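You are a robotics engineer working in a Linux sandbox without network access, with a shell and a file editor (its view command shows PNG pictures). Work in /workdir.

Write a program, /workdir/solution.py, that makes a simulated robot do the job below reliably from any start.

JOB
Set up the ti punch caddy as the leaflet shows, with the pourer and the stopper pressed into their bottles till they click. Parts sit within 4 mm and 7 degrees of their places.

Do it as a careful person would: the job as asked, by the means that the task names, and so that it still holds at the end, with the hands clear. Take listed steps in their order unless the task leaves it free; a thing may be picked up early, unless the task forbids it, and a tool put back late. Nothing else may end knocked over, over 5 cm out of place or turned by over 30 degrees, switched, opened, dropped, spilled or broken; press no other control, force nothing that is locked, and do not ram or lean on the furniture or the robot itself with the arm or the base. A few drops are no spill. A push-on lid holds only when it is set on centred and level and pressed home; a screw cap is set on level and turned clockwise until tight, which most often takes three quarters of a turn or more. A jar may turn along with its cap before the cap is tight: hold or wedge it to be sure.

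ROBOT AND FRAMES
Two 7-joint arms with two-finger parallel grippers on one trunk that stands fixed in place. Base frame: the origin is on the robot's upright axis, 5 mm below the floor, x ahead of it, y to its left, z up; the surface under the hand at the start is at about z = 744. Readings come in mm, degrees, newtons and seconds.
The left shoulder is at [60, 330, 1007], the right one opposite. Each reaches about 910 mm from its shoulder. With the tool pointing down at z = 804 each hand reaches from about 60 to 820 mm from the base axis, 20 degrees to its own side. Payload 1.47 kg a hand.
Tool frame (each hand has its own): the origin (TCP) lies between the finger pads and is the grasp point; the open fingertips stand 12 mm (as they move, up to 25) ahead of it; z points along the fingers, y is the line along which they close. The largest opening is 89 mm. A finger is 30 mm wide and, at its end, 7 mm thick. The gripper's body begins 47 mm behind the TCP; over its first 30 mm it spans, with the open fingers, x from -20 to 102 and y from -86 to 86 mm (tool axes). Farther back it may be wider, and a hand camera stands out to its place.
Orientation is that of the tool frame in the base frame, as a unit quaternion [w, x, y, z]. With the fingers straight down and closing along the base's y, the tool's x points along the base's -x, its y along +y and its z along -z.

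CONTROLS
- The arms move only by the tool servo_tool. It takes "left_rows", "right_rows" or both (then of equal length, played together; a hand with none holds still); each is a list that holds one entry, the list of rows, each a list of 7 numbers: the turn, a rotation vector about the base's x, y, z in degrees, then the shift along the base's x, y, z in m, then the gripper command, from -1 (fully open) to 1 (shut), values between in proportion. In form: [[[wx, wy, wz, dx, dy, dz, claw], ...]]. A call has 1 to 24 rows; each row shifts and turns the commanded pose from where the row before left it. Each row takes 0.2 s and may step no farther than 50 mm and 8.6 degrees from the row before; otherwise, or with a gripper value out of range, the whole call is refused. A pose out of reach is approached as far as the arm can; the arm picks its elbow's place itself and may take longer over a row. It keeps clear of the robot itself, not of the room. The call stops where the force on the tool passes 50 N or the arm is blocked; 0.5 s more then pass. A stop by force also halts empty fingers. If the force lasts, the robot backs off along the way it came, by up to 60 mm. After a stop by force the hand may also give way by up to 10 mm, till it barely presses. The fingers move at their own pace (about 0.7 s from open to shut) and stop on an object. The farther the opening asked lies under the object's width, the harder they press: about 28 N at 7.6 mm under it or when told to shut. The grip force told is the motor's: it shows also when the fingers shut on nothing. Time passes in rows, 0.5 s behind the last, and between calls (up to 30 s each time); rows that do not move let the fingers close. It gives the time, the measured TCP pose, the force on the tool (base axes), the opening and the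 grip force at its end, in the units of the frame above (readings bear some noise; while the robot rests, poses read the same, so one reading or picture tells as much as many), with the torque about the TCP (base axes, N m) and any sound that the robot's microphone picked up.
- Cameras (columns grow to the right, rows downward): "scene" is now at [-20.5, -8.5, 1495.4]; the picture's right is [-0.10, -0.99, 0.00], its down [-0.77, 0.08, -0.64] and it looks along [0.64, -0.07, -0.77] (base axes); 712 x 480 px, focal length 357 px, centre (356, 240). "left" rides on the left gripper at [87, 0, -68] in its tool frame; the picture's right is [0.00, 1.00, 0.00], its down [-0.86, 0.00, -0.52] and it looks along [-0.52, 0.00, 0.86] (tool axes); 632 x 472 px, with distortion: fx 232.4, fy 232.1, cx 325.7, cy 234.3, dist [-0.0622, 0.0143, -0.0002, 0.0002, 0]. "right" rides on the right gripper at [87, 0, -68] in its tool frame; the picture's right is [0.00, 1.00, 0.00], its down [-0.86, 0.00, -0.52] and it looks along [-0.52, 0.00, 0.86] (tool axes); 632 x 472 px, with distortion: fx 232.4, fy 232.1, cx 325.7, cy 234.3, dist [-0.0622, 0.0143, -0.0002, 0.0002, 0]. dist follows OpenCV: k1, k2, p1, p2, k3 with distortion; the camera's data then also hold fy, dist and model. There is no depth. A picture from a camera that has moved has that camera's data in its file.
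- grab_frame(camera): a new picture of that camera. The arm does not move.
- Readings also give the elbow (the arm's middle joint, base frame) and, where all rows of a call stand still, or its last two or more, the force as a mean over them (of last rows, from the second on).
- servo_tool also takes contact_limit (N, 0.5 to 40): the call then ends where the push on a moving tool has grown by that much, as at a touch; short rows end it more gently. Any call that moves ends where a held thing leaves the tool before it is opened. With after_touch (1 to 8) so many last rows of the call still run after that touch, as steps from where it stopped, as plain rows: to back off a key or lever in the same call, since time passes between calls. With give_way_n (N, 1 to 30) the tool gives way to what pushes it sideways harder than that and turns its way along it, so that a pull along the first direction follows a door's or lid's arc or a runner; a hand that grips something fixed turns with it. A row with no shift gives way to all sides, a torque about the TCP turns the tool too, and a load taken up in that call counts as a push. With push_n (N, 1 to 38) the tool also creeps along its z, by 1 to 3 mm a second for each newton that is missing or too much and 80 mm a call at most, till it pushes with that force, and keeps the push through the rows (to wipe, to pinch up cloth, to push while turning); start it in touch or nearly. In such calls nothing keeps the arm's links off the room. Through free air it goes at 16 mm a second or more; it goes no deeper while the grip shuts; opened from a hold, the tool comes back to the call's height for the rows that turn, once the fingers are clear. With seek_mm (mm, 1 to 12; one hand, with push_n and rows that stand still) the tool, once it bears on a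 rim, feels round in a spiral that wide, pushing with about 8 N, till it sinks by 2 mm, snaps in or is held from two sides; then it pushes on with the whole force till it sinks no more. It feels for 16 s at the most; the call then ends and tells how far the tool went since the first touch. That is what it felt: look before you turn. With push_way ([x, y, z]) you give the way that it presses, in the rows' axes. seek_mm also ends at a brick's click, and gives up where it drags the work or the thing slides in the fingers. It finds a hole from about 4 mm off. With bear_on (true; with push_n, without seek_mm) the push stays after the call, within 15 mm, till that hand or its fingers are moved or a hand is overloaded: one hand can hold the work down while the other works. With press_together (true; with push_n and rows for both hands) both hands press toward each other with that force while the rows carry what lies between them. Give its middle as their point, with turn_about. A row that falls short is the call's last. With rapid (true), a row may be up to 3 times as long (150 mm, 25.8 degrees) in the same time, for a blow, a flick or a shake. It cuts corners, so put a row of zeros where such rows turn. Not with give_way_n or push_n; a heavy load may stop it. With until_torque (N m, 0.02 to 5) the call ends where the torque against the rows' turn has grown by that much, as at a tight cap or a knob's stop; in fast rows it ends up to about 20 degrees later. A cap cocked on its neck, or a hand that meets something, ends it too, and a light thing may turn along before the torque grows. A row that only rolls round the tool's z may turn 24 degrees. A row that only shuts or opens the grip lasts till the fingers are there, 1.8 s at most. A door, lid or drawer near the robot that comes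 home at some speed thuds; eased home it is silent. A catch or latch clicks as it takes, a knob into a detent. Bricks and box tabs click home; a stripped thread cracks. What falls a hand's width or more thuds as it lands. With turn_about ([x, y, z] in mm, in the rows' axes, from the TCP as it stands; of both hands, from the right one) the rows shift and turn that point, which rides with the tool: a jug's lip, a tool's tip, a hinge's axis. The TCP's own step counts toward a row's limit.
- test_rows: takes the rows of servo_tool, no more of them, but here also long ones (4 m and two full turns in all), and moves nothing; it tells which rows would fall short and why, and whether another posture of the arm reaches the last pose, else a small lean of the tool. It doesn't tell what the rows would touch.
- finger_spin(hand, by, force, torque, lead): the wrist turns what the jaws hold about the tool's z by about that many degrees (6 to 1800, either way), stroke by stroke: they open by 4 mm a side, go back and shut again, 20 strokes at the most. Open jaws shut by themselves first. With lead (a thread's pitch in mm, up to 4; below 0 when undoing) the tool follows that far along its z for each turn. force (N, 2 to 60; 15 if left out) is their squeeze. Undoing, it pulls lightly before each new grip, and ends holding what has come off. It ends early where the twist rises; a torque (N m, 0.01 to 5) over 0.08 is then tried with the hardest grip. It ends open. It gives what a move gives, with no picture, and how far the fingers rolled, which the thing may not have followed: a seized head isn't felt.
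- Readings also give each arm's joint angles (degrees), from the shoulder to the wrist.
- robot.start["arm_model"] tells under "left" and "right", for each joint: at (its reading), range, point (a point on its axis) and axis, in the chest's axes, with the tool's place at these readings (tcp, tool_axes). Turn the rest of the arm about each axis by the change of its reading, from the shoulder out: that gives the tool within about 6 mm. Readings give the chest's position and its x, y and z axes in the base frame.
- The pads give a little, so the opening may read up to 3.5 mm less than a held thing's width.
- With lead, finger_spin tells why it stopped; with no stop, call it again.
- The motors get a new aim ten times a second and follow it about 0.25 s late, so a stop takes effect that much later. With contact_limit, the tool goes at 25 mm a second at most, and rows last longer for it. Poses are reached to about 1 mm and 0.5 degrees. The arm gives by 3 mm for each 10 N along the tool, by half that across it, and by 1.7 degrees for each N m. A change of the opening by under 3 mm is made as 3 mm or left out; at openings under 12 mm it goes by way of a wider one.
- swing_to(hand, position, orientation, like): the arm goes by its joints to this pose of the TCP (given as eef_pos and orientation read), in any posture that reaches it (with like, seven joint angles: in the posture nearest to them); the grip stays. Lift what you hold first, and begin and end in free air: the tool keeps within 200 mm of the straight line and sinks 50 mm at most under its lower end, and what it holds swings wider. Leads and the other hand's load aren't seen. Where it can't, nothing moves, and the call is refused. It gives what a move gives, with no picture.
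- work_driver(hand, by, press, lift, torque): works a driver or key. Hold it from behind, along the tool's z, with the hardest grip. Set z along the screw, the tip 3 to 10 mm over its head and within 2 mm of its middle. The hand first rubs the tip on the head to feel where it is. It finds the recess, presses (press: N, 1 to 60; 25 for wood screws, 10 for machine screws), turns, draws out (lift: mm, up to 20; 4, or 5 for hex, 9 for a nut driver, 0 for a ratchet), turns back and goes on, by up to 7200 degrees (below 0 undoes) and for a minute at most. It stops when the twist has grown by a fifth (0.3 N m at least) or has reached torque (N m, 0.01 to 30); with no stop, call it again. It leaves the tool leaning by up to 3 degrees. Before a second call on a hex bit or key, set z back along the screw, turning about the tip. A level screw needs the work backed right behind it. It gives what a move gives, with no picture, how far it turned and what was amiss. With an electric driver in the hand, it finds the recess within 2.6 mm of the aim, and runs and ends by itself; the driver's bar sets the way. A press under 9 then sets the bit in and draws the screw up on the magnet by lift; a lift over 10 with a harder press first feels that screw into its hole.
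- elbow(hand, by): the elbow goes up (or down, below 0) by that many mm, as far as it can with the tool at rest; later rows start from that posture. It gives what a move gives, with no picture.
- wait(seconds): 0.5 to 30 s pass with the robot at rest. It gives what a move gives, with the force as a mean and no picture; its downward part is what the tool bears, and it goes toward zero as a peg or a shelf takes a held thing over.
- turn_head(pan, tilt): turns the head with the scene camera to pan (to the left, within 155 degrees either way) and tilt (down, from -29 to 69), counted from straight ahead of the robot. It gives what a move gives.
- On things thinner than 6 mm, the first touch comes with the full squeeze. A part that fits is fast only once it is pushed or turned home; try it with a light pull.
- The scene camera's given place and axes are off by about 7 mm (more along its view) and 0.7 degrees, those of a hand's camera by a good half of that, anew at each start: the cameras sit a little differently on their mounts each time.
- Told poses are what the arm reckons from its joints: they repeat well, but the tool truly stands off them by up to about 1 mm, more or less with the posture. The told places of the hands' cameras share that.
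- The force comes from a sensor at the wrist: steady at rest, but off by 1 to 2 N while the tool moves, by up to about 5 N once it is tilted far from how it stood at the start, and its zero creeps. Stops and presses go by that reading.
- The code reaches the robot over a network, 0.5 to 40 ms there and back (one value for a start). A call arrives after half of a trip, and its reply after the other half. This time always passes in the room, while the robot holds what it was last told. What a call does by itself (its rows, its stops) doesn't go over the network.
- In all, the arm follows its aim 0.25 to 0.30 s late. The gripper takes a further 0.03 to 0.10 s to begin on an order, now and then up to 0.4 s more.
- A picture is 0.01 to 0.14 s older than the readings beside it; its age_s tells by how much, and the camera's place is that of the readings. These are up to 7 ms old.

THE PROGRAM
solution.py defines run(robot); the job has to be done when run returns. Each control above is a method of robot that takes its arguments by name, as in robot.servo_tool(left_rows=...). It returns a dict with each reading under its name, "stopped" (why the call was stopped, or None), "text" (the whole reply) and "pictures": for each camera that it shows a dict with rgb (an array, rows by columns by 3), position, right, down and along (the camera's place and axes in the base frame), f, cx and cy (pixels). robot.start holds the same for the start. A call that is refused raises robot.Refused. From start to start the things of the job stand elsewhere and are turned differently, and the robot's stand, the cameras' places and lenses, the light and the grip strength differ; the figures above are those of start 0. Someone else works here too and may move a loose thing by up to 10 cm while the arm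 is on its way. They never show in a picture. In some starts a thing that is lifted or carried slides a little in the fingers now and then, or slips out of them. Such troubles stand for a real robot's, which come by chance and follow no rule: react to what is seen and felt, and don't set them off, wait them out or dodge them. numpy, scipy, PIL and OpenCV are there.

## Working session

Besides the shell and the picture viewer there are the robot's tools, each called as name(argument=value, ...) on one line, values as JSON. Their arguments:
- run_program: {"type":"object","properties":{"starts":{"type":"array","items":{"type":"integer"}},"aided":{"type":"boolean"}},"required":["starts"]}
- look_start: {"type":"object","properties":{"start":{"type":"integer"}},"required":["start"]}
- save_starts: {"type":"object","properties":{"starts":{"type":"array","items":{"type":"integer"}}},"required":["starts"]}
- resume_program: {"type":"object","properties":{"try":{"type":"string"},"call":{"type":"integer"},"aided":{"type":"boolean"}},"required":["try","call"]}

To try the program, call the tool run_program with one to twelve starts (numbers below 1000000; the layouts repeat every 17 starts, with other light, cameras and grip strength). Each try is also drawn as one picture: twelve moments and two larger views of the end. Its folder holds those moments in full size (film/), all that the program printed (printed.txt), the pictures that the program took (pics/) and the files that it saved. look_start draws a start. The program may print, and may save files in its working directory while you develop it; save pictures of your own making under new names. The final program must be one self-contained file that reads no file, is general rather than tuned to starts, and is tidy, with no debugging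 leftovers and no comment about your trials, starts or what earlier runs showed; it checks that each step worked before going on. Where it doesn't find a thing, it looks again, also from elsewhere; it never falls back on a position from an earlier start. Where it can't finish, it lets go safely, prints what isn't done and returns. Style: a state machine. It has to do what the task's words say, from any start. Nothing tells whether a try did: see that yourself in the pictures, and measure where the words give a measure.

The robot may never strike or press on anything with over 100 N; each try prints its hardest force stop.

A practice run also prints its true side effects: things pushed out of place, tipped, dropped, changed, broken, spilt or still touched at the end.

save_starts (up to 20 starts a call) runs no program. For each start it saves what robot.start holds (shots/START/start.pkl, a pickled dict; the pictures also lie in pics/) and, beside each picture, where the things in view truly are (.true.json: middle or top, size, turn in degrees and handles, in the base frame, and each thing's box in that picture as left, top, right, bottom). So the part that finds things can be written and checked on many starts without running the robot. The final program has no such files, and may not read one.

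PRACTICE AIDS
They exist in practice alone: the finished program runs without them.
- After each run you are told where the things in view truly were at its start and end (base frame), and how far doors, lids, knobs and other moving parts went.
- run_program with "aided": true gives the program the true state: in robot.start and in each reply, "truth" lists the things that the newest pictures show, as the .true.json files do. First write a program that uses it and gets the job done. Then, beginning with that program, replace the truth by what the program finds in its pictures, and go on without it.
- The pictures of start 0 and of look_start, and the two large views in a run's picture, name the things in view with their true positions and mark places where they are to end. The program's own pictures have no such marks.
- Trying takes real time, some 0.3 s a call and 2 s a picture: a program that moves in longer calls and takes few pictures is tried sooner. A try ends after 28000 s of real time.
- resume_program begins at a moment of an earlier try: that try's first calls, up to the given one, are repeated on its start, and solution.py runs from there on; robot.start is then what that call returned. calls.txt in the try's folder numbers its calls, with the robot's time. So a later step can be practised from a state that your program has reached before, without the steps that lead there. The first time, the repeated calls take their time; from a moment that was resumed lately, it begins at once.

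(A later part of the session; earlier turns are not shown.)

```bash
cd /workdir; wc -l src/*.py dev/*.py; cat src/10_base.py src/20_kin.py src/30_shapes.py src/35_things.py
```

```text
    92 src/10_base.py
    81 src/20_kin.py
   164 src/30_shapes.py
   170 src/35_things.py
   166 src/40_view.py
   290 src/50_scene.py
   352 src/60_plan.py
   125 src/70_arm.py
   253 src/80_job.py
    37 dev/base0.py
    42 dev/base1.py
    18 dev/c1.py
    21 dev/c2.py
    19 dev/data.py
    17 dev/e1.py
     9 dev/e2.py
    12 dev/e3.py
    41 dev/e4.py
    13 dev/e5.py
     9 dev/e6.py
    58 dev/hook.py
   170 dev/kin.py
    34 dev/l1.py
    13 dev/l2.py
    17 dev/l3.py
  1693 dev/lib.py
    14 dev/m1.py
    36 dev/m2.py
    54 dev/m3.py
    16 dev/m4.py
    77 dev/metro.py
    17 dev/mkresume.py
    29 dev/p1.py
    17 dev/p2.py
    30 dev/r.py
     4 dev/sub.py
    15 dev/t1.py
    26 dev/t2.py
    18 dev/t3.py
    32 dev/t4.py
    17 dev/t5.py
    15 dev/t6.py
     7 dev/t7.py
    22 dev/t8.py
    14 dev/tr.py
    27 dev/x1.py
    12 dev/x2.py
  4415 total
import itertools
from dataclasses import dataclass, replace
from enum import Enum, auto
from functools import cached_property, lru_cache, reduce

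import cv2
import numpy as np
from scipy.spatial import cKDTree
from scipy.spatial.transform import Rotation

HANDS = ("left", "right")
UP = np.array([0.0, 0.0, 1.0])


# ---------------------------------------------------------------- geometry
# Lengths are in mm and angles in degrees. A pose is a 4 x 4 matrix.

def unit(v):
    v = np.asarray(v, float)
    return v / np.maximum(np.linalg.norm(v, axis=-1, keepdims=True), 1e-12)


def dot(a, b):
    return (a * b).sum(-1)


def wrap(angle, period=360.0):
    return (angle + period / 2) % period - period / 2


def shift(x=0.0, y=0.0, z=0.0):
    T = np.eye(4)
    T[:3, 3] = x, y, z
    return T


def turn(axis, angle):
    """The pose (or poses, for an array of angles) turned about "x", "y" or "z"."""
    a = np.radians(angle)
    i, j = {"x": (1, 2), "y": (2, 0), "z": (0, 1)}[axis]
    T = np.zeros(np.shape(a) + (4, 4)) + np.eye(4)
    T[..., i, i] = T[..., j, j] = np.cos(a)
    T[..., j, i] = np.sin(a)
    T[..., i, j] = -np.sin(a)
    return T


def inv(T):
    return np.linalg.inv(T)


def apply(T, points):
    return np.asarray(points, float) @ T[:3, :3].T + T[:3, 3]


def nudged(T, step):
    """T shifted by step[:3] and turned about its own origin by step[3:], in outer axes."""
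    out = T.copy()
    out[:3, :3] = cv2.Rodrigues(np.radians(np.asarray(step[3:], float)))[0] @ T[:3, :3]
    out[:3, 3] += step[:3]
    return out


def difference(A, B):
    """The step for which nudged(A, step) is B."""
    spin = Rotation.from_matrix(B[:3, :3] @ A[:3, :3].T).as_rotvec(degrees=True)
    return np.r_[B[:3, 3] - A[:3, 3], spin]


def heading(v):
    return float(np.degrees(np.arctan2(v[1], v[0])))


def lean(T):
    """How far the z axis of a pose is from upright."""
    return np.degrees(np.arccos(np.clip(T[..., 2, 2], -1, 1)))


def pointing(azimuth, tilt):
    """Tool attitude: fingers `tilt` from straight down toward `azimuth`, camera on top."""
    return turn("z", azimuth) @ turn("y", -tilt) @ turn("x", 180)


def ring(radius, z, count, x=0.0):
    a = np.arange(count) * 2 * np.pi / count
    return np.c_[x + radius * np.cos(a), radius * np.sin(a), np.full(count, float(z))]


def line(a, b, count, trim=0.0):
    return np.asarray(a, float) + np.linspace(trim, 1 - trim, count)[:, None] * np.subtract(b, a)


# -------------------------------------------------------------- kinematics

class Kinematics:
    """One arm. With all joints at zero it points straight up from its shoulder."""

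    LINKS = np.array([[0, 0, 0], [0, 0, 0], [0, 0, 293], [52.5, 0, 0],
                      [-77.5, 0, 342.5], [0, 0, 0], [-76, 0, 97]])
    TOOL = shift(z=149.8) @ turn("z", 180)

    def __init__(self, model, chest):
        self.shoulder = np.add(chest, model["point"][0])
        self.signs = np.where(np.arange(7) % 2, 1.0, np.sign(model["axis"][0][2]))
        self.low, self.high = np.array(model["range"], float).T

    def frames(self, q):
        """Poses of the seven links and the tool, for postures q of shape (..., 7)."""
        q = np.asarray(q, float) * self.signs
        T, out = shift(*self.shoulder), []
        for k, link in enumerate(self.LINKS):
            T = T @ shift(*link) @ turn("zy"[k % 2], q[..., k])
            out.append(T)
        return np.stack(out + [T @ self.TOOL], axis=-3)

    def tool(self, q):
        return self.frames(q)[..., 7, :, :]

    def slack(self, q):
        """Degrees left to the nearest joint stop."""
        return np.minimum(q - self.low, self.high - q).min(-1)

    def postures(self, T):
        """The elbow-up postures that put the tool at T, and how awkward each is."""
        upper, fore = self.LINKS[2] + self.LINKS[3], self.LINKS[4]
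        a, b = np.linalg.norm(upper), np.linalg.norm(fore)
        rake_a, rake_b = np.arctan2(upper[0], upper[2]), np.arctan2(-fore[0], fore[2])
        q7 = np.tile(np.arange(-168.0, 169.0, 1.5), 2)
        side = np.repeat([1.0, -1.0], len(q7) // 2)
        F6 = T @ inv(self.TOOL) @ turn("z", -q7) @ shift(*-self.LINKS[6])
        span = F6[:, :3, 3] - self.shoulder
        d = np.linalg.norm(span, axis=1)
        with np.errstate(invalid="ignore", divide="ignore"):
            q4 = np.arccos((d * d - a * a - b * b) / (2 * a * b)) + rake_a + rake_b
            cone = np.arccos((d * d + b * b - a * a) / (2 * d * b)) + rake_b
            u, v = dot(span, F6[:, :3, 2]) / d, -dot(span, F6[:, :3, 0]) / d
            q6 = np.arctan2(v, u) + side * np.arccos(np.cos(cone) / np.hypot(u, v))
        ok = np.isfinite(q4 + q6)
        q4, q6, q7, span = np.degrees(q4[ok]), wrap(np.degrees(q6[ok])), q7[ok], span[ok]
        F5 = (F6[ok] @ turn("y", -q6))[:, :3, :3]
        forearm = F5[:, :, 2]
        hinge = unit(np.cross(span, forearm))
        q5 = np.arctan2(dot(hinge, F5[:, :, 0]), dot(hinge, F5[:, :, 1]))
        F4 = np.stack([np.cross(hinge, forearm), hinge, forearm], axis=2)
        F3 = F4 @ turn("y", -q4)[:, :3, :3]
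        s = np.where(F3[:, 2, 0] <= 0, 1.0, -1.0)
        q1 = np.arctan2(s * F3[:, 1, 2], s * F3[:, 0, 2])
        q2 = s * np.arccos(np.clip(F3[:, 2, 2], -1, 1))
        q3 = np.arctan2(s * F3[:, 2, 1], -s * F3[:, 2, 0])
        q = np.c_[np.degrees([q1, q2, q3]).T, q4, np.degrees(q5), q6, q7] * self.signs
        swivel = np.degrees(np.arccos(np.clip(dot(hinge, unit(np.cross(UP, span))), -1, 1)))
        slack = self.slack(q)
        awkward = ((swivel / 45) ** 2 + (q[:, 4] / 130) ** 2 + (q7 / 150) ** 2
                   + (np.maximum(25 - slack, 0) / 12) ** 2 + (np.maximum(50 - q4, 0) / 15) ** 2)
        ok = (slack > 6) & (swivel < 75) & (q4 < 158) & (q6 < 135)
        return q[ok], awkward[ok]

    def settle(self, q, T):
        """The posture nearest to q that puts the tool at T, or None."""
        q = np.array(q, float)
        scale = np.array([1, 1, 1, 4, 4, 4.0])
        for _ in range(30):
            F = self.frames(q)
            error = difference(F[7], T) * scale
            if np.abs(error).max() < 0.1:
                return q if self.slack(q) > 3 else None
            axes = np.array([F[k, :3, 2 - k % 2] for k in range(7)]) * self.signs[:, None]
            J = (np.c_[np.radians(np.cross(axes, F[7, :3, 3] - F[:7, :3, 3])), axes] * scale).T
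            step = J.T @ np.linalg.solve(J @ J.T + 0.003 * np.eye(6), error)
            q += step * min(1.0, 12 / np.abs(step).max())
        return None


# ------------------------------------------------------------------ shapes

def box(x, y, z):
    """A solid for gap(): centre, half sizes, and the rounding of its upright edges."""
    limits = np.sort([x, y, z])
    return np.r_[limits.mean(1), np.ptp(limits, axis=1) / 2, 0]


def cylinder(radius, z):
    return np.r_[box((-radius, radius), (-radius, radius), z)[:6], radius]


def corners(solid):
    if solid[6]:
        return np.vstack([ring(solid[6], solid[2] + s * solid[5], 12) for s in (-1, 1)])
    return solid[:3] + solid[3:6] * np.array(list(itertools.product((-1, 1), repeat=3)))


def gap(solids, points):
    """Distance from each point to each solid; negative inside."""
    d = np.abs(points[:, None] - solids[:, :3]) - solids[:, 3:6]
    x, y, z = d[..., 0] + solids[:, 6], d[..., 1] + solids[:, 6], d[..., 2]

    def outside(a, b):
        return np.hypot(np.maximum(a, 0), np.maximum(b, 0)) + np.minimum(np.maximum(a, b), 0)

    return outside(outside(x, y) - solids[:, 6], z)


def straight_edge(a, b, count):
    return np.c_[line(a, b, count, 0.08), np.tile(unit(np.subtract(b, a)), (count, 1))]


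def round_edge(radius, z, count, x=0.0):
    return np.c_[ring(radius, z, count, x), np.cross(UP, ring(1, 0, count))]


class Cone:
    """A round piece from a to b. An end given as a number is that height on the z axis."""

    def __init__(self, a, b, radius_a, radius_b=None):
        self.a, self.b = (np.array(p, float) if np.ndim(p) else p * UP for p in (a, b))
        self.radii = radius_a, radius_a if radius_b is None else radius_b
        self.length, self.axis = np.linalg.norm(self.b - self.a), unit(self.b - self.a)
        u = unit(np.cross([0.1, 1, 0], self.axis))
        self.spokes = ring(1, 0, 24 if radius_a > 5 else 8)[:, :2] @ [u, np.cross(self.axis, u)]
        self.hull = np.vstack([self.section(0), self.section(1)])

    def section(self, t):
        return self.a + t * (self.b - self.a) + np.interp(t, (0, 1), self.radii) * self.spokes

    def surface(self):
        pitch, skip = (12, 1) if self.radii[0] > 15 else (5, 2)
        steps = np.linspace(0, 1, 2 + int(self.length / pitch))
        return np.vstack([self.section(t)[::skip] for t in steps])

    def edges(self, eye):
        """Both end rims, and the two flanks as they are seen from the eye."""
        (ra, rb), height = self.radii, dot(eye - self.a, self.axis)
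        toward = eye - self.a - height * self.axis
        c = (ra + (rb - ra) * height / self.length) / (np.linalg.norm(toward) + 1e-9)
        found = [np.c_[self.hull, np.tile(np.cross(self.axis, self.spokes), (2, 1))]]
        for side in (-1, 1) if abs(c) < 1 else ():
            out = c * unit(toward) + side * np.sqrt(1 - c * c) * np.cross(self.axis, unit(toward))
            found.append(straight_edge(self.a + ra * out, self.b + rb * out,
                                       int(2 * self.length ** 0.6)))
        return np.vstack(found)


class Slab:
    """A board `length` long in x, with its top face from a to b (each y, z)."""

    def __init__(self, length, a, b, depth, pitch):
        self.top = np.array([(-length / 2, *a), (length / 2, *a), (length / 2, *b), (-length / 2, *b)])
        self.hull = np.vstack([self.top, self.top - depth * UP])
        self.depth, self.pitch = depth, pitch

    def sides(self):
        for a, b in zip(self.top, np.roll(self.top, -1, axis=0)):
            yield a, b, 2 + int(np.linalg.norm(b - a) / self.pitch)

    def surface(self):
        (a, b, n), (_, c, m), _, _ = self.sides()
        face = line(a, b, n // 2)[:, None] + line(0 * b, c - b, m // 2)
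        rim = np.vstack([line(*side) for side in self.sides()])
        drops = np.linspace(0, self.depth, round(1.2 + self.depth / 12))
        return np.vstack([face.reshape(-1, 3)] + [rim - drop * UP for drop in drops])

    def edges(self, eye):
        return np.vstack([straight_edge(*side) for side in self.sides()])


class Shape:
    """A rigid thing made of convex pieces, with further edges marked on it."""

    def __init__(self, pieces, marks=()):
        self.pieces, self.marks = pieces, list(marks)

    @cached_property
    def cloud(self):
        return np.vstack([piece.surface() for piece in self.pieces])

    @cached_property
    def solids(self):
        return np.array([box(*zip(p.hull.min(0), p.hull.max(0))) if p.b[:2].any()
                         else cylinder(max(p.radii), (p.a[2], p.b[2])) for p in self.pieces])

    def edges(self, eye):
        """Rows of point and direction: the marks, and the outline as seen from the eye."""
        along = unit(-eye)
        right = unit(np.cross(along, [0.3, 0.5, 0.8]))
        axes = np.c_[right, np.cross(along, right), along]

        def flat(points):
            p = (points - eye) @ axes
            return (p[:, :2] * np.linalg.norm(eye) / np.maximum(p[:, 2:], 1)).astype(np.float32)

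        hulls = [cv2.convexHull(flat(piece.hull)) for piece in self.pieces]
        found = list(self.marks)
        for piece, hull in zip(self.pieces, hulls):
            back = ((piece.hull - eye) @ along).max() + 1
            found = [mark[[depth < back or cv2.pointPolygonTest(hull, p, False) < 0 for depth, p in
                           zip((mark[:, :3] - eye) @ along, flat(mark[:, :3]).tolist())]] for mark in found]
        for piece, own in zip(self.pieces, hulls):
            edge = piece.edges(eye)
            found.append(edge[[all(cv2.pointPolygonTest(hull, p, True) < (0.05 if hull is own else 0.2)
                                   for hull in hulls) or isinstance(piece, Slab)
                               for p in flat(edge[:, :3]).tolist()]])
        return np.vstack(found)


def fingertip(width):
    """How far the fingertips stand ahead of the TCP at that opening."""
    return np.interp(width, (15, 25, 40, 50, 60, 70, 80, 89),
                     (24.5, 24.4, 23.6, 22.4, 20.7, 18.3, 15.2, 11.7))


@lru_cache(64)
def gripper(width):
    """The hand's solids in the tool frame; the first four are the fingers."""
    tip, y = fingertip(width), width / 2
    steps = ((15.5, y, y + 7, 0, 15), (15.5, y, y + 14, 15, 48), (18, y + 3, y + 24, 42, 62),
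             (16, 14, 54 + 0.36 * width, 60, 95))
    solids = [box((-x, x), (s * inner, s * outer), (tip - back, tip - front))
              for x, inner, outer, front, back in steps for s in (-1, 1)]
    return np.array(solids + [
        box((-24, 27), (-54, 54), (-80, -47)), box((-38, 38), (-54, 54), (-175, -80)),
        box((-55, -30), (-18, 18), (-118, -80)), box((68, 108), (-22, 22), (-104, -61)),
        box((35, 90), (-20, 20), (-128, -92))])


def finger_edges(width):
    """The edges of the hand that its own camera sees."""
    tip, edges = fingertip(width), [straight_edge((27.1, -20, -47), (27.1, 20, -47), 14)]
    for s in (-1, 1):
        y = s * (width / 2 + 0.1)
        outer = s * (width / 2 + 7.05)
        edges += [straight_edge((-9, y, tip), (9, y, tip), 10),
                  straight_edge((-14.9, y, tip - 9), (-14.9, y, tip - 37), 14),
                  straight_edge((15.7, y + 3 * s, tip - 1.3), (15.7, y + 6 * s, tip - 1.3), 4),
                  straight_edge((15.7, outer, tip - 3), (15.7, outer, tip - 15), 8)]
    return Shape([], edges)


# ------------------------------------------------------------------ things

@dataclass(eq=False)
class Kind:
    """What is known of a thing beforehand, in its own frame."""
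    shape: Shape
    probes: list                    # (colour, points); the first does not depend on its turn
    pitch: tuple                    # steps of the search for it, in mm and degrees
    rests: tuple = (np.eye(4),)     # the ways it can rest on the table
    look: Shape = None              # what shows in pictures, where that is not its shape
    label: tuple = None             # the radius and the cues of a label that faces -y

    def resting(self, rest):
        return shift(z=-apply(rest, self.shape.cloud)[:, 2].min()) @ rest


@dataclass(eq=False)
class Thing:
    kind: Kind
    pose: np.ndarray


def spine(low, high, count=4):
    return line(low * UP, high * UP, count)


def border(x, y, z, count=8):
    ends = [line((s * x, -y / 2, z), (s * x, y / 2, z), 3) for s in (-1, 1)]
    return np.vstack(ends + [line((-x, s * y, z), (x, s * y, z), count) for s in (-1, 1)])


def board(length, depth, height, holes=()):
    return Shape([Slab(length, (-depth / 2, height), (depth / 2, height), height, 6)],
                 [round_edge(r, height, int(8 + r), x) for x, r in holes])


def bottle(radius, shoulder, neck_radius, neck, top, level, liquid, label):
    body = [Cone(0, shoulder, radius), Cone(shoulder, neck, radius, neck_radius), Cone(neck, top, neck_radius)]
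    marks = [round_edge(radius - 3.8, level, 48), round_edge(neck_radius, top - 4, 24),
             round_edge(neck_radius - 0.2, top, 12)]
    probes = [(liquid, ring(radius - 8, level, 8)), ("foil", spine(neck - 6, neck + 8)),
              ("not table", spine(top - 8, top, 2))]
    return Kind(Shape(body), probes, (8, 15), (np.eye(4), LYING @ shift(z=-level)),
                Shape([Cone(neck, top - 4, neck_radius)], marks), (radius + 0.2, label))


def page(across, heights):
    return np.vstack([line((-across, 0.56 * z - 97, z), (across, 0.56 * z - 97, z), 6) for z in heights])


LYING = turn("y", 90)
SEATS = {"rum": (-121.2, 26.85), "syrup": (-47.2, 22.1), "lime": (19.1, 27.0),
         "glass": (88.8, 23.4), "stick": (144.2, 3.95)}
BEND, SPOUT = (-1.7, 0, 43), (-12.1, 0, 60)
PRONGS = ring(14.8, 191.4, 5)

# Cues of a label: within `arc` degrees of its middle, the weighted sum of a tone over some heights
# exceeds a level by about `spread`. Each is (arc, tone, weights by height, level, spread).
RUM_LABEL = [(70, 2, {49: 1, 52: 1, 39: -1, 43: -1}, 0.55, 0.45), (70, 2, {86.5: 1, 92: -1}, 0.25, 0.22)]
SYRUP_LABEL = [(70, 1, {30: -1, 40: -1, 46: -1, 62: -1}, 0.35, 0.5),
               (54, 2, {46: 1.5, 61: 1.5, 52: -1, 54: -1, 56: -1}, 0.22, 0.25)]

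KINDS = {
    "caddy": Kind(
        board(336, 90, 36, SEATS.values()),
        [("walnut", ring(30, 36, 6)), ("walnut", border(160, 37, 36)), ("table", border(186, 66, 0)),
         ("hollow", np.vstack([ring(17, 36, 8, SEATS[name][0]) for name in ("rum", "syrup", "glass")]))],
        (14, 10)),
    "leaflet": Kind(
        Shape([Slab(420, (0.56 * z - 97, z), (0.56 * z - 60, z + 66), 2, 15) for z in range(1, 200, 66)]
              + [Slab(420, (-97, 2), (97, 2), 2, 30), Slab(260, (15, 200), (97, 2), 2, 30)]),
        [("paper", ring(30, 170, 4)), ("paper", page(200, (10, 90, 170, 255))),
         ("not paper", np.vstack([page(200, (-18, 283)), page(228, (40, 130, 220))[[0, 5, 6, 11, 12, 17]]]))],
        (25, 10), look=Shape([Slab(420, (-97, 2), (51, 265), 2, 15)])),
    "block": Kind(
        board(180, 52, 29),
        [("pale", ring(16, 29, 6)), ("pale", border(85, 21, 29)), ("not pale", border(106, 42, 15))],
        (8, 10)),
    "rum": bottle(26, 108, 12.6, 140, 170, 97.6, "amber", RUM_LABEL),
    "syrup": bottle(21, 75, 11.3, 102.5, 125, 69.8, "ruby", SYRUP_LABEL),
    "lime": Kind(
        Shape([Cone(0, 6, 26, 25.2), Cone(6, 12, 25.2, 22.5), Cone(12, 17, 22.5, 18.4),
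               Cone(17, 21, 18.4, 12.6), Cone(21, 24, 12.6, 4)]),
        [("lime", ring(18, 6, 8)), ("not lime", ring(34, 6, 8))],
        (8, 360)),
    "stopper": Kind(
        Shape([Cone(-14.5, -13, 5, 6), Cone(-13, 0, 6), Cone(0, 12.5, 11.9), Cone(12.5, 14, 11.9, 10.5)]),
        [("red", spine(6, 8, 2)), ("red", ring(8, 8, 6)), ("cork", spine(-13, -8, 3))],
        (5, 20), tuple(turn("y", a) @ shift(z=-7) for a in (90, 180))),
    "pourer": Kind(
        Shape([Cone(-17.6, -15.5, 5.6, 6.9), Cone(-15.5, 0, 6.9), Cone(0, 12, 12.75), Cone(12, 16.5, 12.3, 4),
               Cone(16.5, 38, 4.1, 3.55), Cone(38, BEND, 3.55, 3.35), Cone(BEND, SPOUT, 3.35, 2.3)]),
        [("black", ring(7, 5, 4)), ("black", np.vstack([ring(9, 5, 6), spine(-16, -8)])),
         ("steel", np.vstack([spine(22, 42), line(BEND, SPOUT, 4, 0.15)])),
         ("not black", np.vstack([ring(21, 5, 8), ring(8, 28, 4), spine(-30, -26, 2)]))],
        (5, 8), tuple(LYING @ turn("z", a) @ shift(z=-5) for a in (148, -148))),
    "stick": Kind(
        Shape([Cone(0, 4, 2.2, 3.6), Cone(4, 185.5, 3.6)] + [Cone(185.5, p, 1.75) for p in PRONGS]),
        [("pale", spine(90, 94, 2)), ("pale", spine(20, 180, 9)), ("cork", ring(9, 189, 5)),
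         ("cork", spine(3, 8, 2)), ("not cork", spine(-9, -5, 2)),
         ("not cork", np.vstack([ring(14, z, 4)[1::2] for z in (10, 60, 110, 160)]))],
        (5, 4), (turn("y", 86.6) @ shift(z=-92),)),
    "glass": Kind(
        Shape([Cone(0, 70, 21, 28)]),
        [("rim", ring(27.5, 67, 12)), ("rim", ring(27.5, 67, 30)),
         ("not rim", np.vstack([ring(17, 67, 8), ring(38, 67, 12)])), ("table", ring(14, 50, 6))],
        (4, 20), (np.eye(4), turn("y", 84.3) @ shift(z=-68)),
        Shape([], [round_edge(28, 70, 48), round_edge(27.25, 62.8, 32)])),
}


@dataclass
class Part:
    """Where a part belongs, and how it can be held.

    A hold is the tool's tilt from the part's axis, a height on that axis, and how far that point
    lies from the fingertips and from the pads' lower side. A pinch only serves to move a lying
    part to a better spot: it is a height on the axis, the width there, and the jaws' skew.
    """
    base: str                       # the thing that takes it
    seat: np.ndarray                # its pose in that thing's frame
    depth: float                    # how far it goes in
    period: int                     # the turn after which it looks the same; 0 if it is round
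    width: float                    # at a hold
    holds: list
    pinches: tuple = ()
    cap: float = 0                  # the height at which it is pressed home, if it has to be
    twists: tuple = ()              # its holds once it is seated, where those differ


def neck_holds(z, half):
    shares = (0, 1, 2), (15, 0.9, 1.5), (30, 0.85, 1.1), (45, 0.85, 0.85), (60, 1.1, 0.85), (75, 1.3, 0.9)
    return [(tilt, z, half * tip, min(half * side, 15)) for tilt, tip, side in shares]


def collar_holds(z):
    return [(90, z, 9, 8), (75, z, 6.5, 17), (60, z, 6, 22), (45, z, 6, 23), (25, z, 4, 10), (0, z, 5, 15)]


PARTS = {
    "rum": Part("caddy", shift(SEATS["rum"][0], 0, 14), 24, 360, 24.6, neck_holds(158, 12)),
    "pourer": Part("rum", shift(z=170), 18, 360, 25.6, collar_holds(6),
                   [(6, 25.6, 0), (6, 28, 25), (-10, 13.8, 0), (30, 6.4, 0)], 15,
                   [(0, 6, 3.5, 15), (15, 6, 3, 10), (30, 7, 4, 8), (45, 7, 4, 6), (90, 6, 9, 3.5)]),
    "syrup": Part("caddy", shift(SEATS["syrup"][0], 0, 18), 20, 360, 22.2, neck_holds(116, 9)),
    "stopper": Part("syrup", shift(z=125), 15, 0, 23.6, collar_holds(7),
                    [(8, 23.6, 0), (0, 29, 90), (-9, 12, 0), (7, 27, 30), (7, 26.5, 45), (-4, 33, 60)], 14),
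    "lime": Part("caddy", shift(SEATS["lime"][0], 0, 34), 4, 0, 51,
                 [(0, 8, 3, 15), (15, 9, 3, 8), (30, 10, 4, 6), (45, 11, 5, 5), (60, 10, 6, 4)]),
    "glass": Part("caddy", shift(SEATS["glass"][0], 0, 14), 24, 0, 56,
                  [(tilt, 68, 16, 15) for tilt in range(0, 61, 15)]),
    "stick": Part("caddy", shift(SEATS["stick"][0], 0, 8), 30, 72, 7,
                  [(90, 125, 6.5, 15), (90, 100, 5, 15), (75, 145, 5.5, 19), (60, 150, 5.5, 23)],
                  [(150, 7, 0), (110, 7, 0), (70, 7, 0)]),
}

# From where a seated part is measured: the height looked at, the camera's distance and elevation,
# its best bearings in the part's frame, and the least number of such views.
AROUND = range(0, 360, 30)
SIGHTS = {
    "rum": (90, 180, 42, (-30, -150, -60, -120), 1),
    "pourer": (25, 105, 42, (150, 210, 180, 300, 330), 2),
    "syrup": (60, 160, 42, (-30, -60, -120, -150), 1),
    "stopper": (5, 130, 55, AROUND, 0),
    "lime": (10, 170, 62, AROUND, 0),
    "glass": (55, 170, 62, AROUND, 0),
    "stick": (175, 120, 55, AROUND, 1),
}
```

```bash
cd /workdir; cat src/70_arm.py src/80_job.py
```

```text
# -------------------------------------------------------------------- arms

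OPEN = 89.0


class Trouble(Exception):
    """A step did not work."""


class Arm:
    """One arm with its hand and camera, and its latest readings."""

    def __init__(self, robot, hand, scene):
        self.robot, self.hand, self.scene = robot, hand, scene
        self.side = 1 if hand == "left" else -1
        self.kinematics = Kinematics(robot.start["arm_model"][hand], robot.start["chest position"])
        self.reply = robot.start
        self.aim, self.opening = self.pose, OPEN        # as last commanded
        self.other = None

    def reading(self, name):
        return np.array(self.reply[f"{self.hand}_{name}"], float)

    @property
    def pose(self):
        T = shift(*self.reading("eef_pos"))
        T[:3, :3] = Rotation.from_quat(np.roll(self.reading("orientation"), -1)).as_matrix()
        return T

    @property
    def joints(self):
        return self.reading("joint angles")

    @property
    def width(self):
        return float(self.reading("gripper_width"))

    @cached_property
    def parked_cloud(self):
        """Points that fill the arm and hand while the other one works."""
        F = self.kinematics.frames(self.lookout(*PARK))
        return np.vstack([apply(F[k], grid(zip(s[:3] - s[3:6], s[:3] + s[3:6]), 45))
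                          for k, solids in {**LINK_SOLIDS, 7: gripper(OPEN)}.items() for s in solids])

    def look(self):
        self.reply = self.robot.wait(seconds=0.5)
        picture = self.robot.grab_frame(camera=self.hand)["pictures"][self.hand]
        return View(picture, self.scene.cameras[self.hand], self.reading("eef_pos"), self.width)

    def step(self, steps, **options):
        """Plays steps of shift and turn; false if something stopped them."""
        rows = [[*map(float, s[3:]), *(float(d) / 1000 for d in s[:3]), 1 - 2 * self.opening / OPEN]
                for s in steps]
        for k in range(0, len(rows), 24):
            self.reply = self.robot.servo_tool(**{f"{self.hand}_rows": [rows[k:k + 24]]}, **options)
            if self.reply["stopped"]:
                self.aim = self.pose
                return False
        self.aim = reduce(nudged, steps, self.aim)
        return True

    def move(self, *poses, pace=15, **options):
        """Goes straight through the poses, by `pace` mm a row."""
        steps = []
        for a, b in zip((self.aim, *poses), poses):
            way = difference(a, b)
            count = 1 + int(max(np.linalg.norm(way[:3]) / pace, np.linalg.norm(way[3:]) / 6))
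            steps += [way / count] * count
        return self.step(steps, **options)

    def jaws(self, opening):
        opening = float(np.clip(opening, 0, OPEN))
        if opening != self.opening:
            self.opening = opening
            self.step(np.zeros((2, 6)))

    def swing(self, posture):
        """Goes to a posture by the joints, or where that is refused, by rows along the same way."""
        T = self.kinematics.tool(posture)
        quaternion = np.roll(Rotation.from_matrix(T[:3, :3]).as_quat(), 1)
        try:
            self.reply = self.robot.swing_to(hand=self.hand, position=T[:3, 3].tolist(),
                                             orientation=quaternion.tolist(), like=posture.tolist())
            self.aim = self.pose
        except self.robot.Refused:
            self.move(*self.kinematics.tool(line(self.joints, posture, 6)[1:]), pace=25)
        if self.reply["stopped"] or np.abs(difference(self.pose, T)).max() > 6:
            self.aim = self.pose
            raise Trouble(f"the {self.hand} arm did not arrive ({self.reply['stopped']})")

    def travel(self, posture, opening=None, held=None):
        """Swings to a posture by a free route, with that opening or with the named part in the hand."""
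        if opening is not None:
            self.jaws(opening)
        space = Space(self.scene, self, [held])
        load = held and (KINDS[held].shape, inv(self.pose) @ self.scene.things[held].pose)
        for _ in range(4):
            route = space.route(self.joints, posture, self.width, load)
            if route is None:
                break
            for stop in route:
                self.swing(stop)
                if held:
                    self.scene.things[held].pose = self.pose @ load[1]
                if np.abs(self.joints - stop).max() > 20:
                    break
            else:
                return
        raise Trouble(f"the {self.hand} arm has no free way")

    def lookout(self, x, y, azimuth, tilt):
        """The posture for a pose high over the table; y and azimuth count toward the arm's own side."""
        Q, awkward = self.kinematics.postures(shift(x, self.side * y, HIGH) @ pointing(self.side * azimuth, tilt))
        return Q[awkward.argmin()]

    def park(self):
        posture = self.lookout(*PARK)
        if np.abs(self.joints - posture).max() > 20:
            self.travel(posture)


HIGH = 1110
PARK = (420, 380, 0, 35)


# --------------------------------------------------------------- the job

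LOOKOUTS = ([(660, 430, 10, 40), (730, 130, -17, 45), (470, 120, -28, 35)],
            [(560, 520, 20, 30), (760, 280, 0, 50), (620, 40, -25, 35), (380, 200, -15, 15)])
PROBES = np.vstack([np.zeros(3), ring(2.2, 0, 6), ring(4.2, 0, 12)])    # where a seat is felt for
MOST_TRIES = 9      # transfers for one part
MOST_TROUBLES = 14
MOST_PUSH = 42      # N
GOOD_TURN = 3.5


class State(Enum):
    RISE = auto()
    SURVEY = auto()
    CHOOSE = auto()
    PLAN = auto()
    REACH = auto()
    GRASP = auto()
    TWIST = auto()
    CARRY = auto()
    LOWER = auto()
    RELEASE = auto()
    INSPECT = auto()
    PRESS = auto()
    RECOVER = auto()
    FINISH = auto()
    DONE = auto()


class Job:
    """The state machine. Each state is the method of its name, and returns the next state."""

    def __init__(self, robot):
        self.robot, self.scene = robot, Scene()
        self.arms = [Arm(robot, hand, self.scene) for hand in HANDS]
        self.arms[0].other, self.arms[1].other = self.arms[::-1]
        self.arm, self.name, self.transfer = self.arms[0], None, None
        self.holding = self.calibrated = False
        self.done, self.spurned = [], []
        self.tries = self.troubles = 0

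    def run(self):
        state = State.RISE
        while state is not State.DONE:
            try:
                state = getattr(self, state.name.lower())()
            except (Trouble, self.robot.Refused) as trouble:
                print(f"{state.name.lower()}: {trouble}")
                self.troubles += 1
                state = (State.DONE if state is State.FINISH else
                         State.FINISH if self.troubles > MOST_TROUBLES else State.RECOVER)
        undone = [name for name in PARTS if name not in self.done]
        print(f"Not done: {', '.join(undone)}." if undone else "The caddy is set up.")

    @property
    def thing(self):
        return self.scene.things[self.transfer.name]

    def use(self, arm):
        arm.other.park()
        self.arm = arm

    def rise(self):
        """Takes both hands up and out to the sides, the outer one first."""
        for arm in sorted(self.arms, key=lambda arm: -arm.side * arm.pose[1, 3]):
            high = shift(z=HIGH - arm.pose[2, 3]) @ arm.pose
            arm.move(high, shift(y=arm.side * PARK[1] - high[1, 3]) @ high, pace=35)
        for arm in self.arms:
            arm.swing(arm.lookout(*PARK))
        return State.SURVEY

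    def survey(self):
        """Looks over the table till everything that is not yet in its seat is found."""
        views = []
        for lookouts in LOOKOUTS:
            for arm in self.arms:
                self.use(arm)
                for lookout in (*lookouts, PARK):
                    arm.travel(arm.lookout(*lookout))
                    arm.jaws(OPEN)
                    views.append(arm.look())
            self.calibrated = self.calibrated or self.scene.orient(views)
            missing = [name for name in KINDS if name not in self.done
                       and not (self.calibrated and self.scene.find(name, views))]
            if not missing:
                return State.CHOOSE
        print(f"Not found: {', '.join(missing)}.")
        return State.FINISH

    def choose(self):
        name = next((name for name in PARTS if name not in self.done), None)
        if name != self.name:
            self.name, self.tries, self.spurned = name, 0, []
        return State.PLAN if name else State.FINISH

    def plan(self):
        self.tries += 1
        self.transfer = plan(self.scene, self.arms, self.name, self.spurned)
        if self.transfer is None or self.tries > MOST_TRIES:
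            print(f"No way found to set the {self.name}.")
            return State.FINISH
        return State.REACH

    def reach(self):
        """Brings the hand before the part and sees whether that is still as planned."""
        transfer, planned = self.transfer, self.thing.pose
        self.use(transfer.arm)
        self.arm.travel(transfer.posture, transfer.width + 2 * PLAY)
        view = self.arm.look()
        self.scene.watch(view)
        if not (self.scene.locate(transfer.name, [view])):
            raise Trouble(f"the {transfer.name} is no longer there")
        change = difference(planned @ transfer.grasp, self.thing.pose @ transfer.grasp)
        return State.GRASP if np.abs(change).max() < 8 else State.PLAN

    def grasp(self):
        arm, transfer = self.arm, self.transfer
        take, space = self.thing.pose @ transfer.grasp, Space(self.scene, arm, [transfer.name])
        arm.jaws(space.opening(take, transfer.width))
        self.spurned.append(take)
        if not (arm.move(backed(take, 35)) and arm.move(take, pace=4, contact_limit=4)):
            raise Trouble(f"the fingers met something on the way to the {transfer.name}")
        self.holding = True
        arm.jaws(transfer.width - 10)
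        self.check_grip()
        self.spurned.pop()
        return State.TWIST if self.scene.seated(transfer.name) else State.CARRY

    def check_grip(self):
        if abs(self.arm.width - self.transfer.width) > min(3 + self.transfer.width / 6, 8):
            raise Trouble(f"the {self.transfer.name} is not in the grip")

    def bring(self, *poses, **options):
        """Moves the held part straight through the poses."""
        grasp = inv(self.thing.pose) @ self.arm.pose
        arrived = self.arm.move(*(pose @ grasp for pose in poses), **options)
        self.thing.pose = self.arm.pose @ inv(grasp)
        self.check_grip()
        return arrived

    def look_in_hand(self):
        """Measures how the part lies in the fingers."""
        view = self.arm.look()
        if not self.scene.track_held(self.transfer.name, view):
            raise Trouble(f"the {self.transfer.name} has shifted in the grip")
        return view

    def twist(self):
        """Turns a seated part where it stands."""
        poses = twisting(self.thing.pose, self.transfer.target)
        self.bring(*(shift(z=1.5) @ pose for pose in poses), poses[-1])
        return State.RELEASE

    def carry(self):
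        arm, name, target = self.arm, self.transfer.name, self.transfer.target
        if not self.bring(self.scene.hover(name, self.thing.pose), pace=8):
            raise Trouble(f"the {name} does not come free")
        self.scene.watch(self.look_in_hand(), name)
        grasp = inv(self.thing.pose) @ arm.pose
        way = [self.scene.hover(name, target) @ grasp, target @ grasp, backed(target @ grasp)]
        posture = Space(self.scene, arm, [name]).posture(way, arm.joints)
        if posture is None:
            raise Trouble(f"the {name} cannot be set down with this grip")
        arm.travel(posture, held=name)
        self.check_grip()
        return State.LOWER

    def lower(self):
        """Lines the part up over its place and lowers it."""
        arm, name, target = self.arm, self.transfer.name, self.transfer.target
        part, view = PARTS[name], self.look_in_hand()
        seating = self.scene.seated(name, target)
        if seating:
            self.scene.track(part.base, [view], UNMOVED)
            target = shift(*self.scene.seat(name)[:3, 3] - target[:3, 3] + 3 * bool(part.cap) * UP) @ target
        for offset in PROBES:
            self.bring(shift(*offset[:2], 4 + part.depth * seating) @ target, pace=6)
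            for limit in (3, 4):
                self.bring(shift(*offset[:2], -0.5) @ target, pace=2.5, contact_limit=limit)
                if not seating or self.thing.pose[2, 3] - target[2, 3] < max(part.depth - 11, 6):
                    return State.RELEASE
            self.bring(shift(*offset[:2], 4 + part.depth) @ target, pace=6)
        raise Trouble(f"the {name} does not go in")

    def let_go(self):
        arm = self.arm
        arm.jaws(Space(self.scene, arm, [self.transfer.name]).opening(arm.pose, self.transfer.width))
        self.holding = False
        arm.move(backed(arm.pose, 15), pace=8)
        arm.move(backed(arm.pose, STANDOFF - 15))

    def release(self):
        name = self.transfer.name
        self.let_go()
        self.scene.settle(name)
        if self.scene.seated(name):
            return State.INSPECT
        if not self.scene.locate(name, [self.arm.look()]):
            raise Trouble(f"the {name} did not stay where it was laid")
        return State.PLAN

    def inspect(self):
        """Measures a seated part from several sides."""
        name, scene = self.name, self.scene
        views = [self.arm.look()]
        while len(views) <= SIGHTS[name][-1] or not scene.measure(name, views):
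            if len(views) > 4:
                raise Trouble(f"the {name} does not show in its seat")
            arm, posture = viewpoint(scene, self.arms, self.arm, name, views)
            self.use(arm)
            arm.travel(posture)
            views.append(arm.look())
        if not scene.seated(name) or abs(scene.misturn(name)) > GOOD_TURN:
            return State.PLAN
        if PARTS[name].cap:
            return State.PRESS
        self.done.append(name)
        return State.CHOOSE

    def press(self):
        """Presses a plug down with the fingertips till it clicks."""
        name, part = self.name, PARTS[self.name]
        arm, posture, touch, opening = pressing(self.scene, self.arms, name)
        self.use(arm)
        arm.travel(posture, opening)
        before = self.scene.things[name].pose
        self.scene.track(name, [arm.look()], UNMOVED)
        touch = shift(*(self.scene.things[name].pose - before)[:3, 3]) @ touch
        arm.move(backed(touch, 50), shift(z=4) @ touch, pace=5, contact_limit=6)
        rest, spot = arm.reading("ft_force"), arm.pose[:3, 3]
        force, clicked, free = np.zeros(3), False, True
        while free and not clicked and force[2] < MOST_PUSH - 1 and arm.pose[2, 3] > touch[2, 3] - 10:
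            way = 0.3 * force + 0.7 * (spot - arm.pose[:3, 3])
            way[2] = -np.clip((MOST_PUSH - force[2]) / 3, 0.7, 4)
            free = arm.step([np.r_[way, 0, 0, 0]])
            force, clicked = arm.reading("ft_force") - rest, "snap" in str(arm.reply.get("heard"))
        arm.move(shift(z=6) @ touch, pace=8)
        arm.move(backed(touch, 60))
        if not clicked:
            raise Trouble(f"the {name} did not click")
        self.done.append(name)
        return State.CHOOSE

    def recover(self):
        return State.DONE

    def finish(self):
        self.arm.park()
        return State.DONE


def run(robot):
    Job(robot).run()
```

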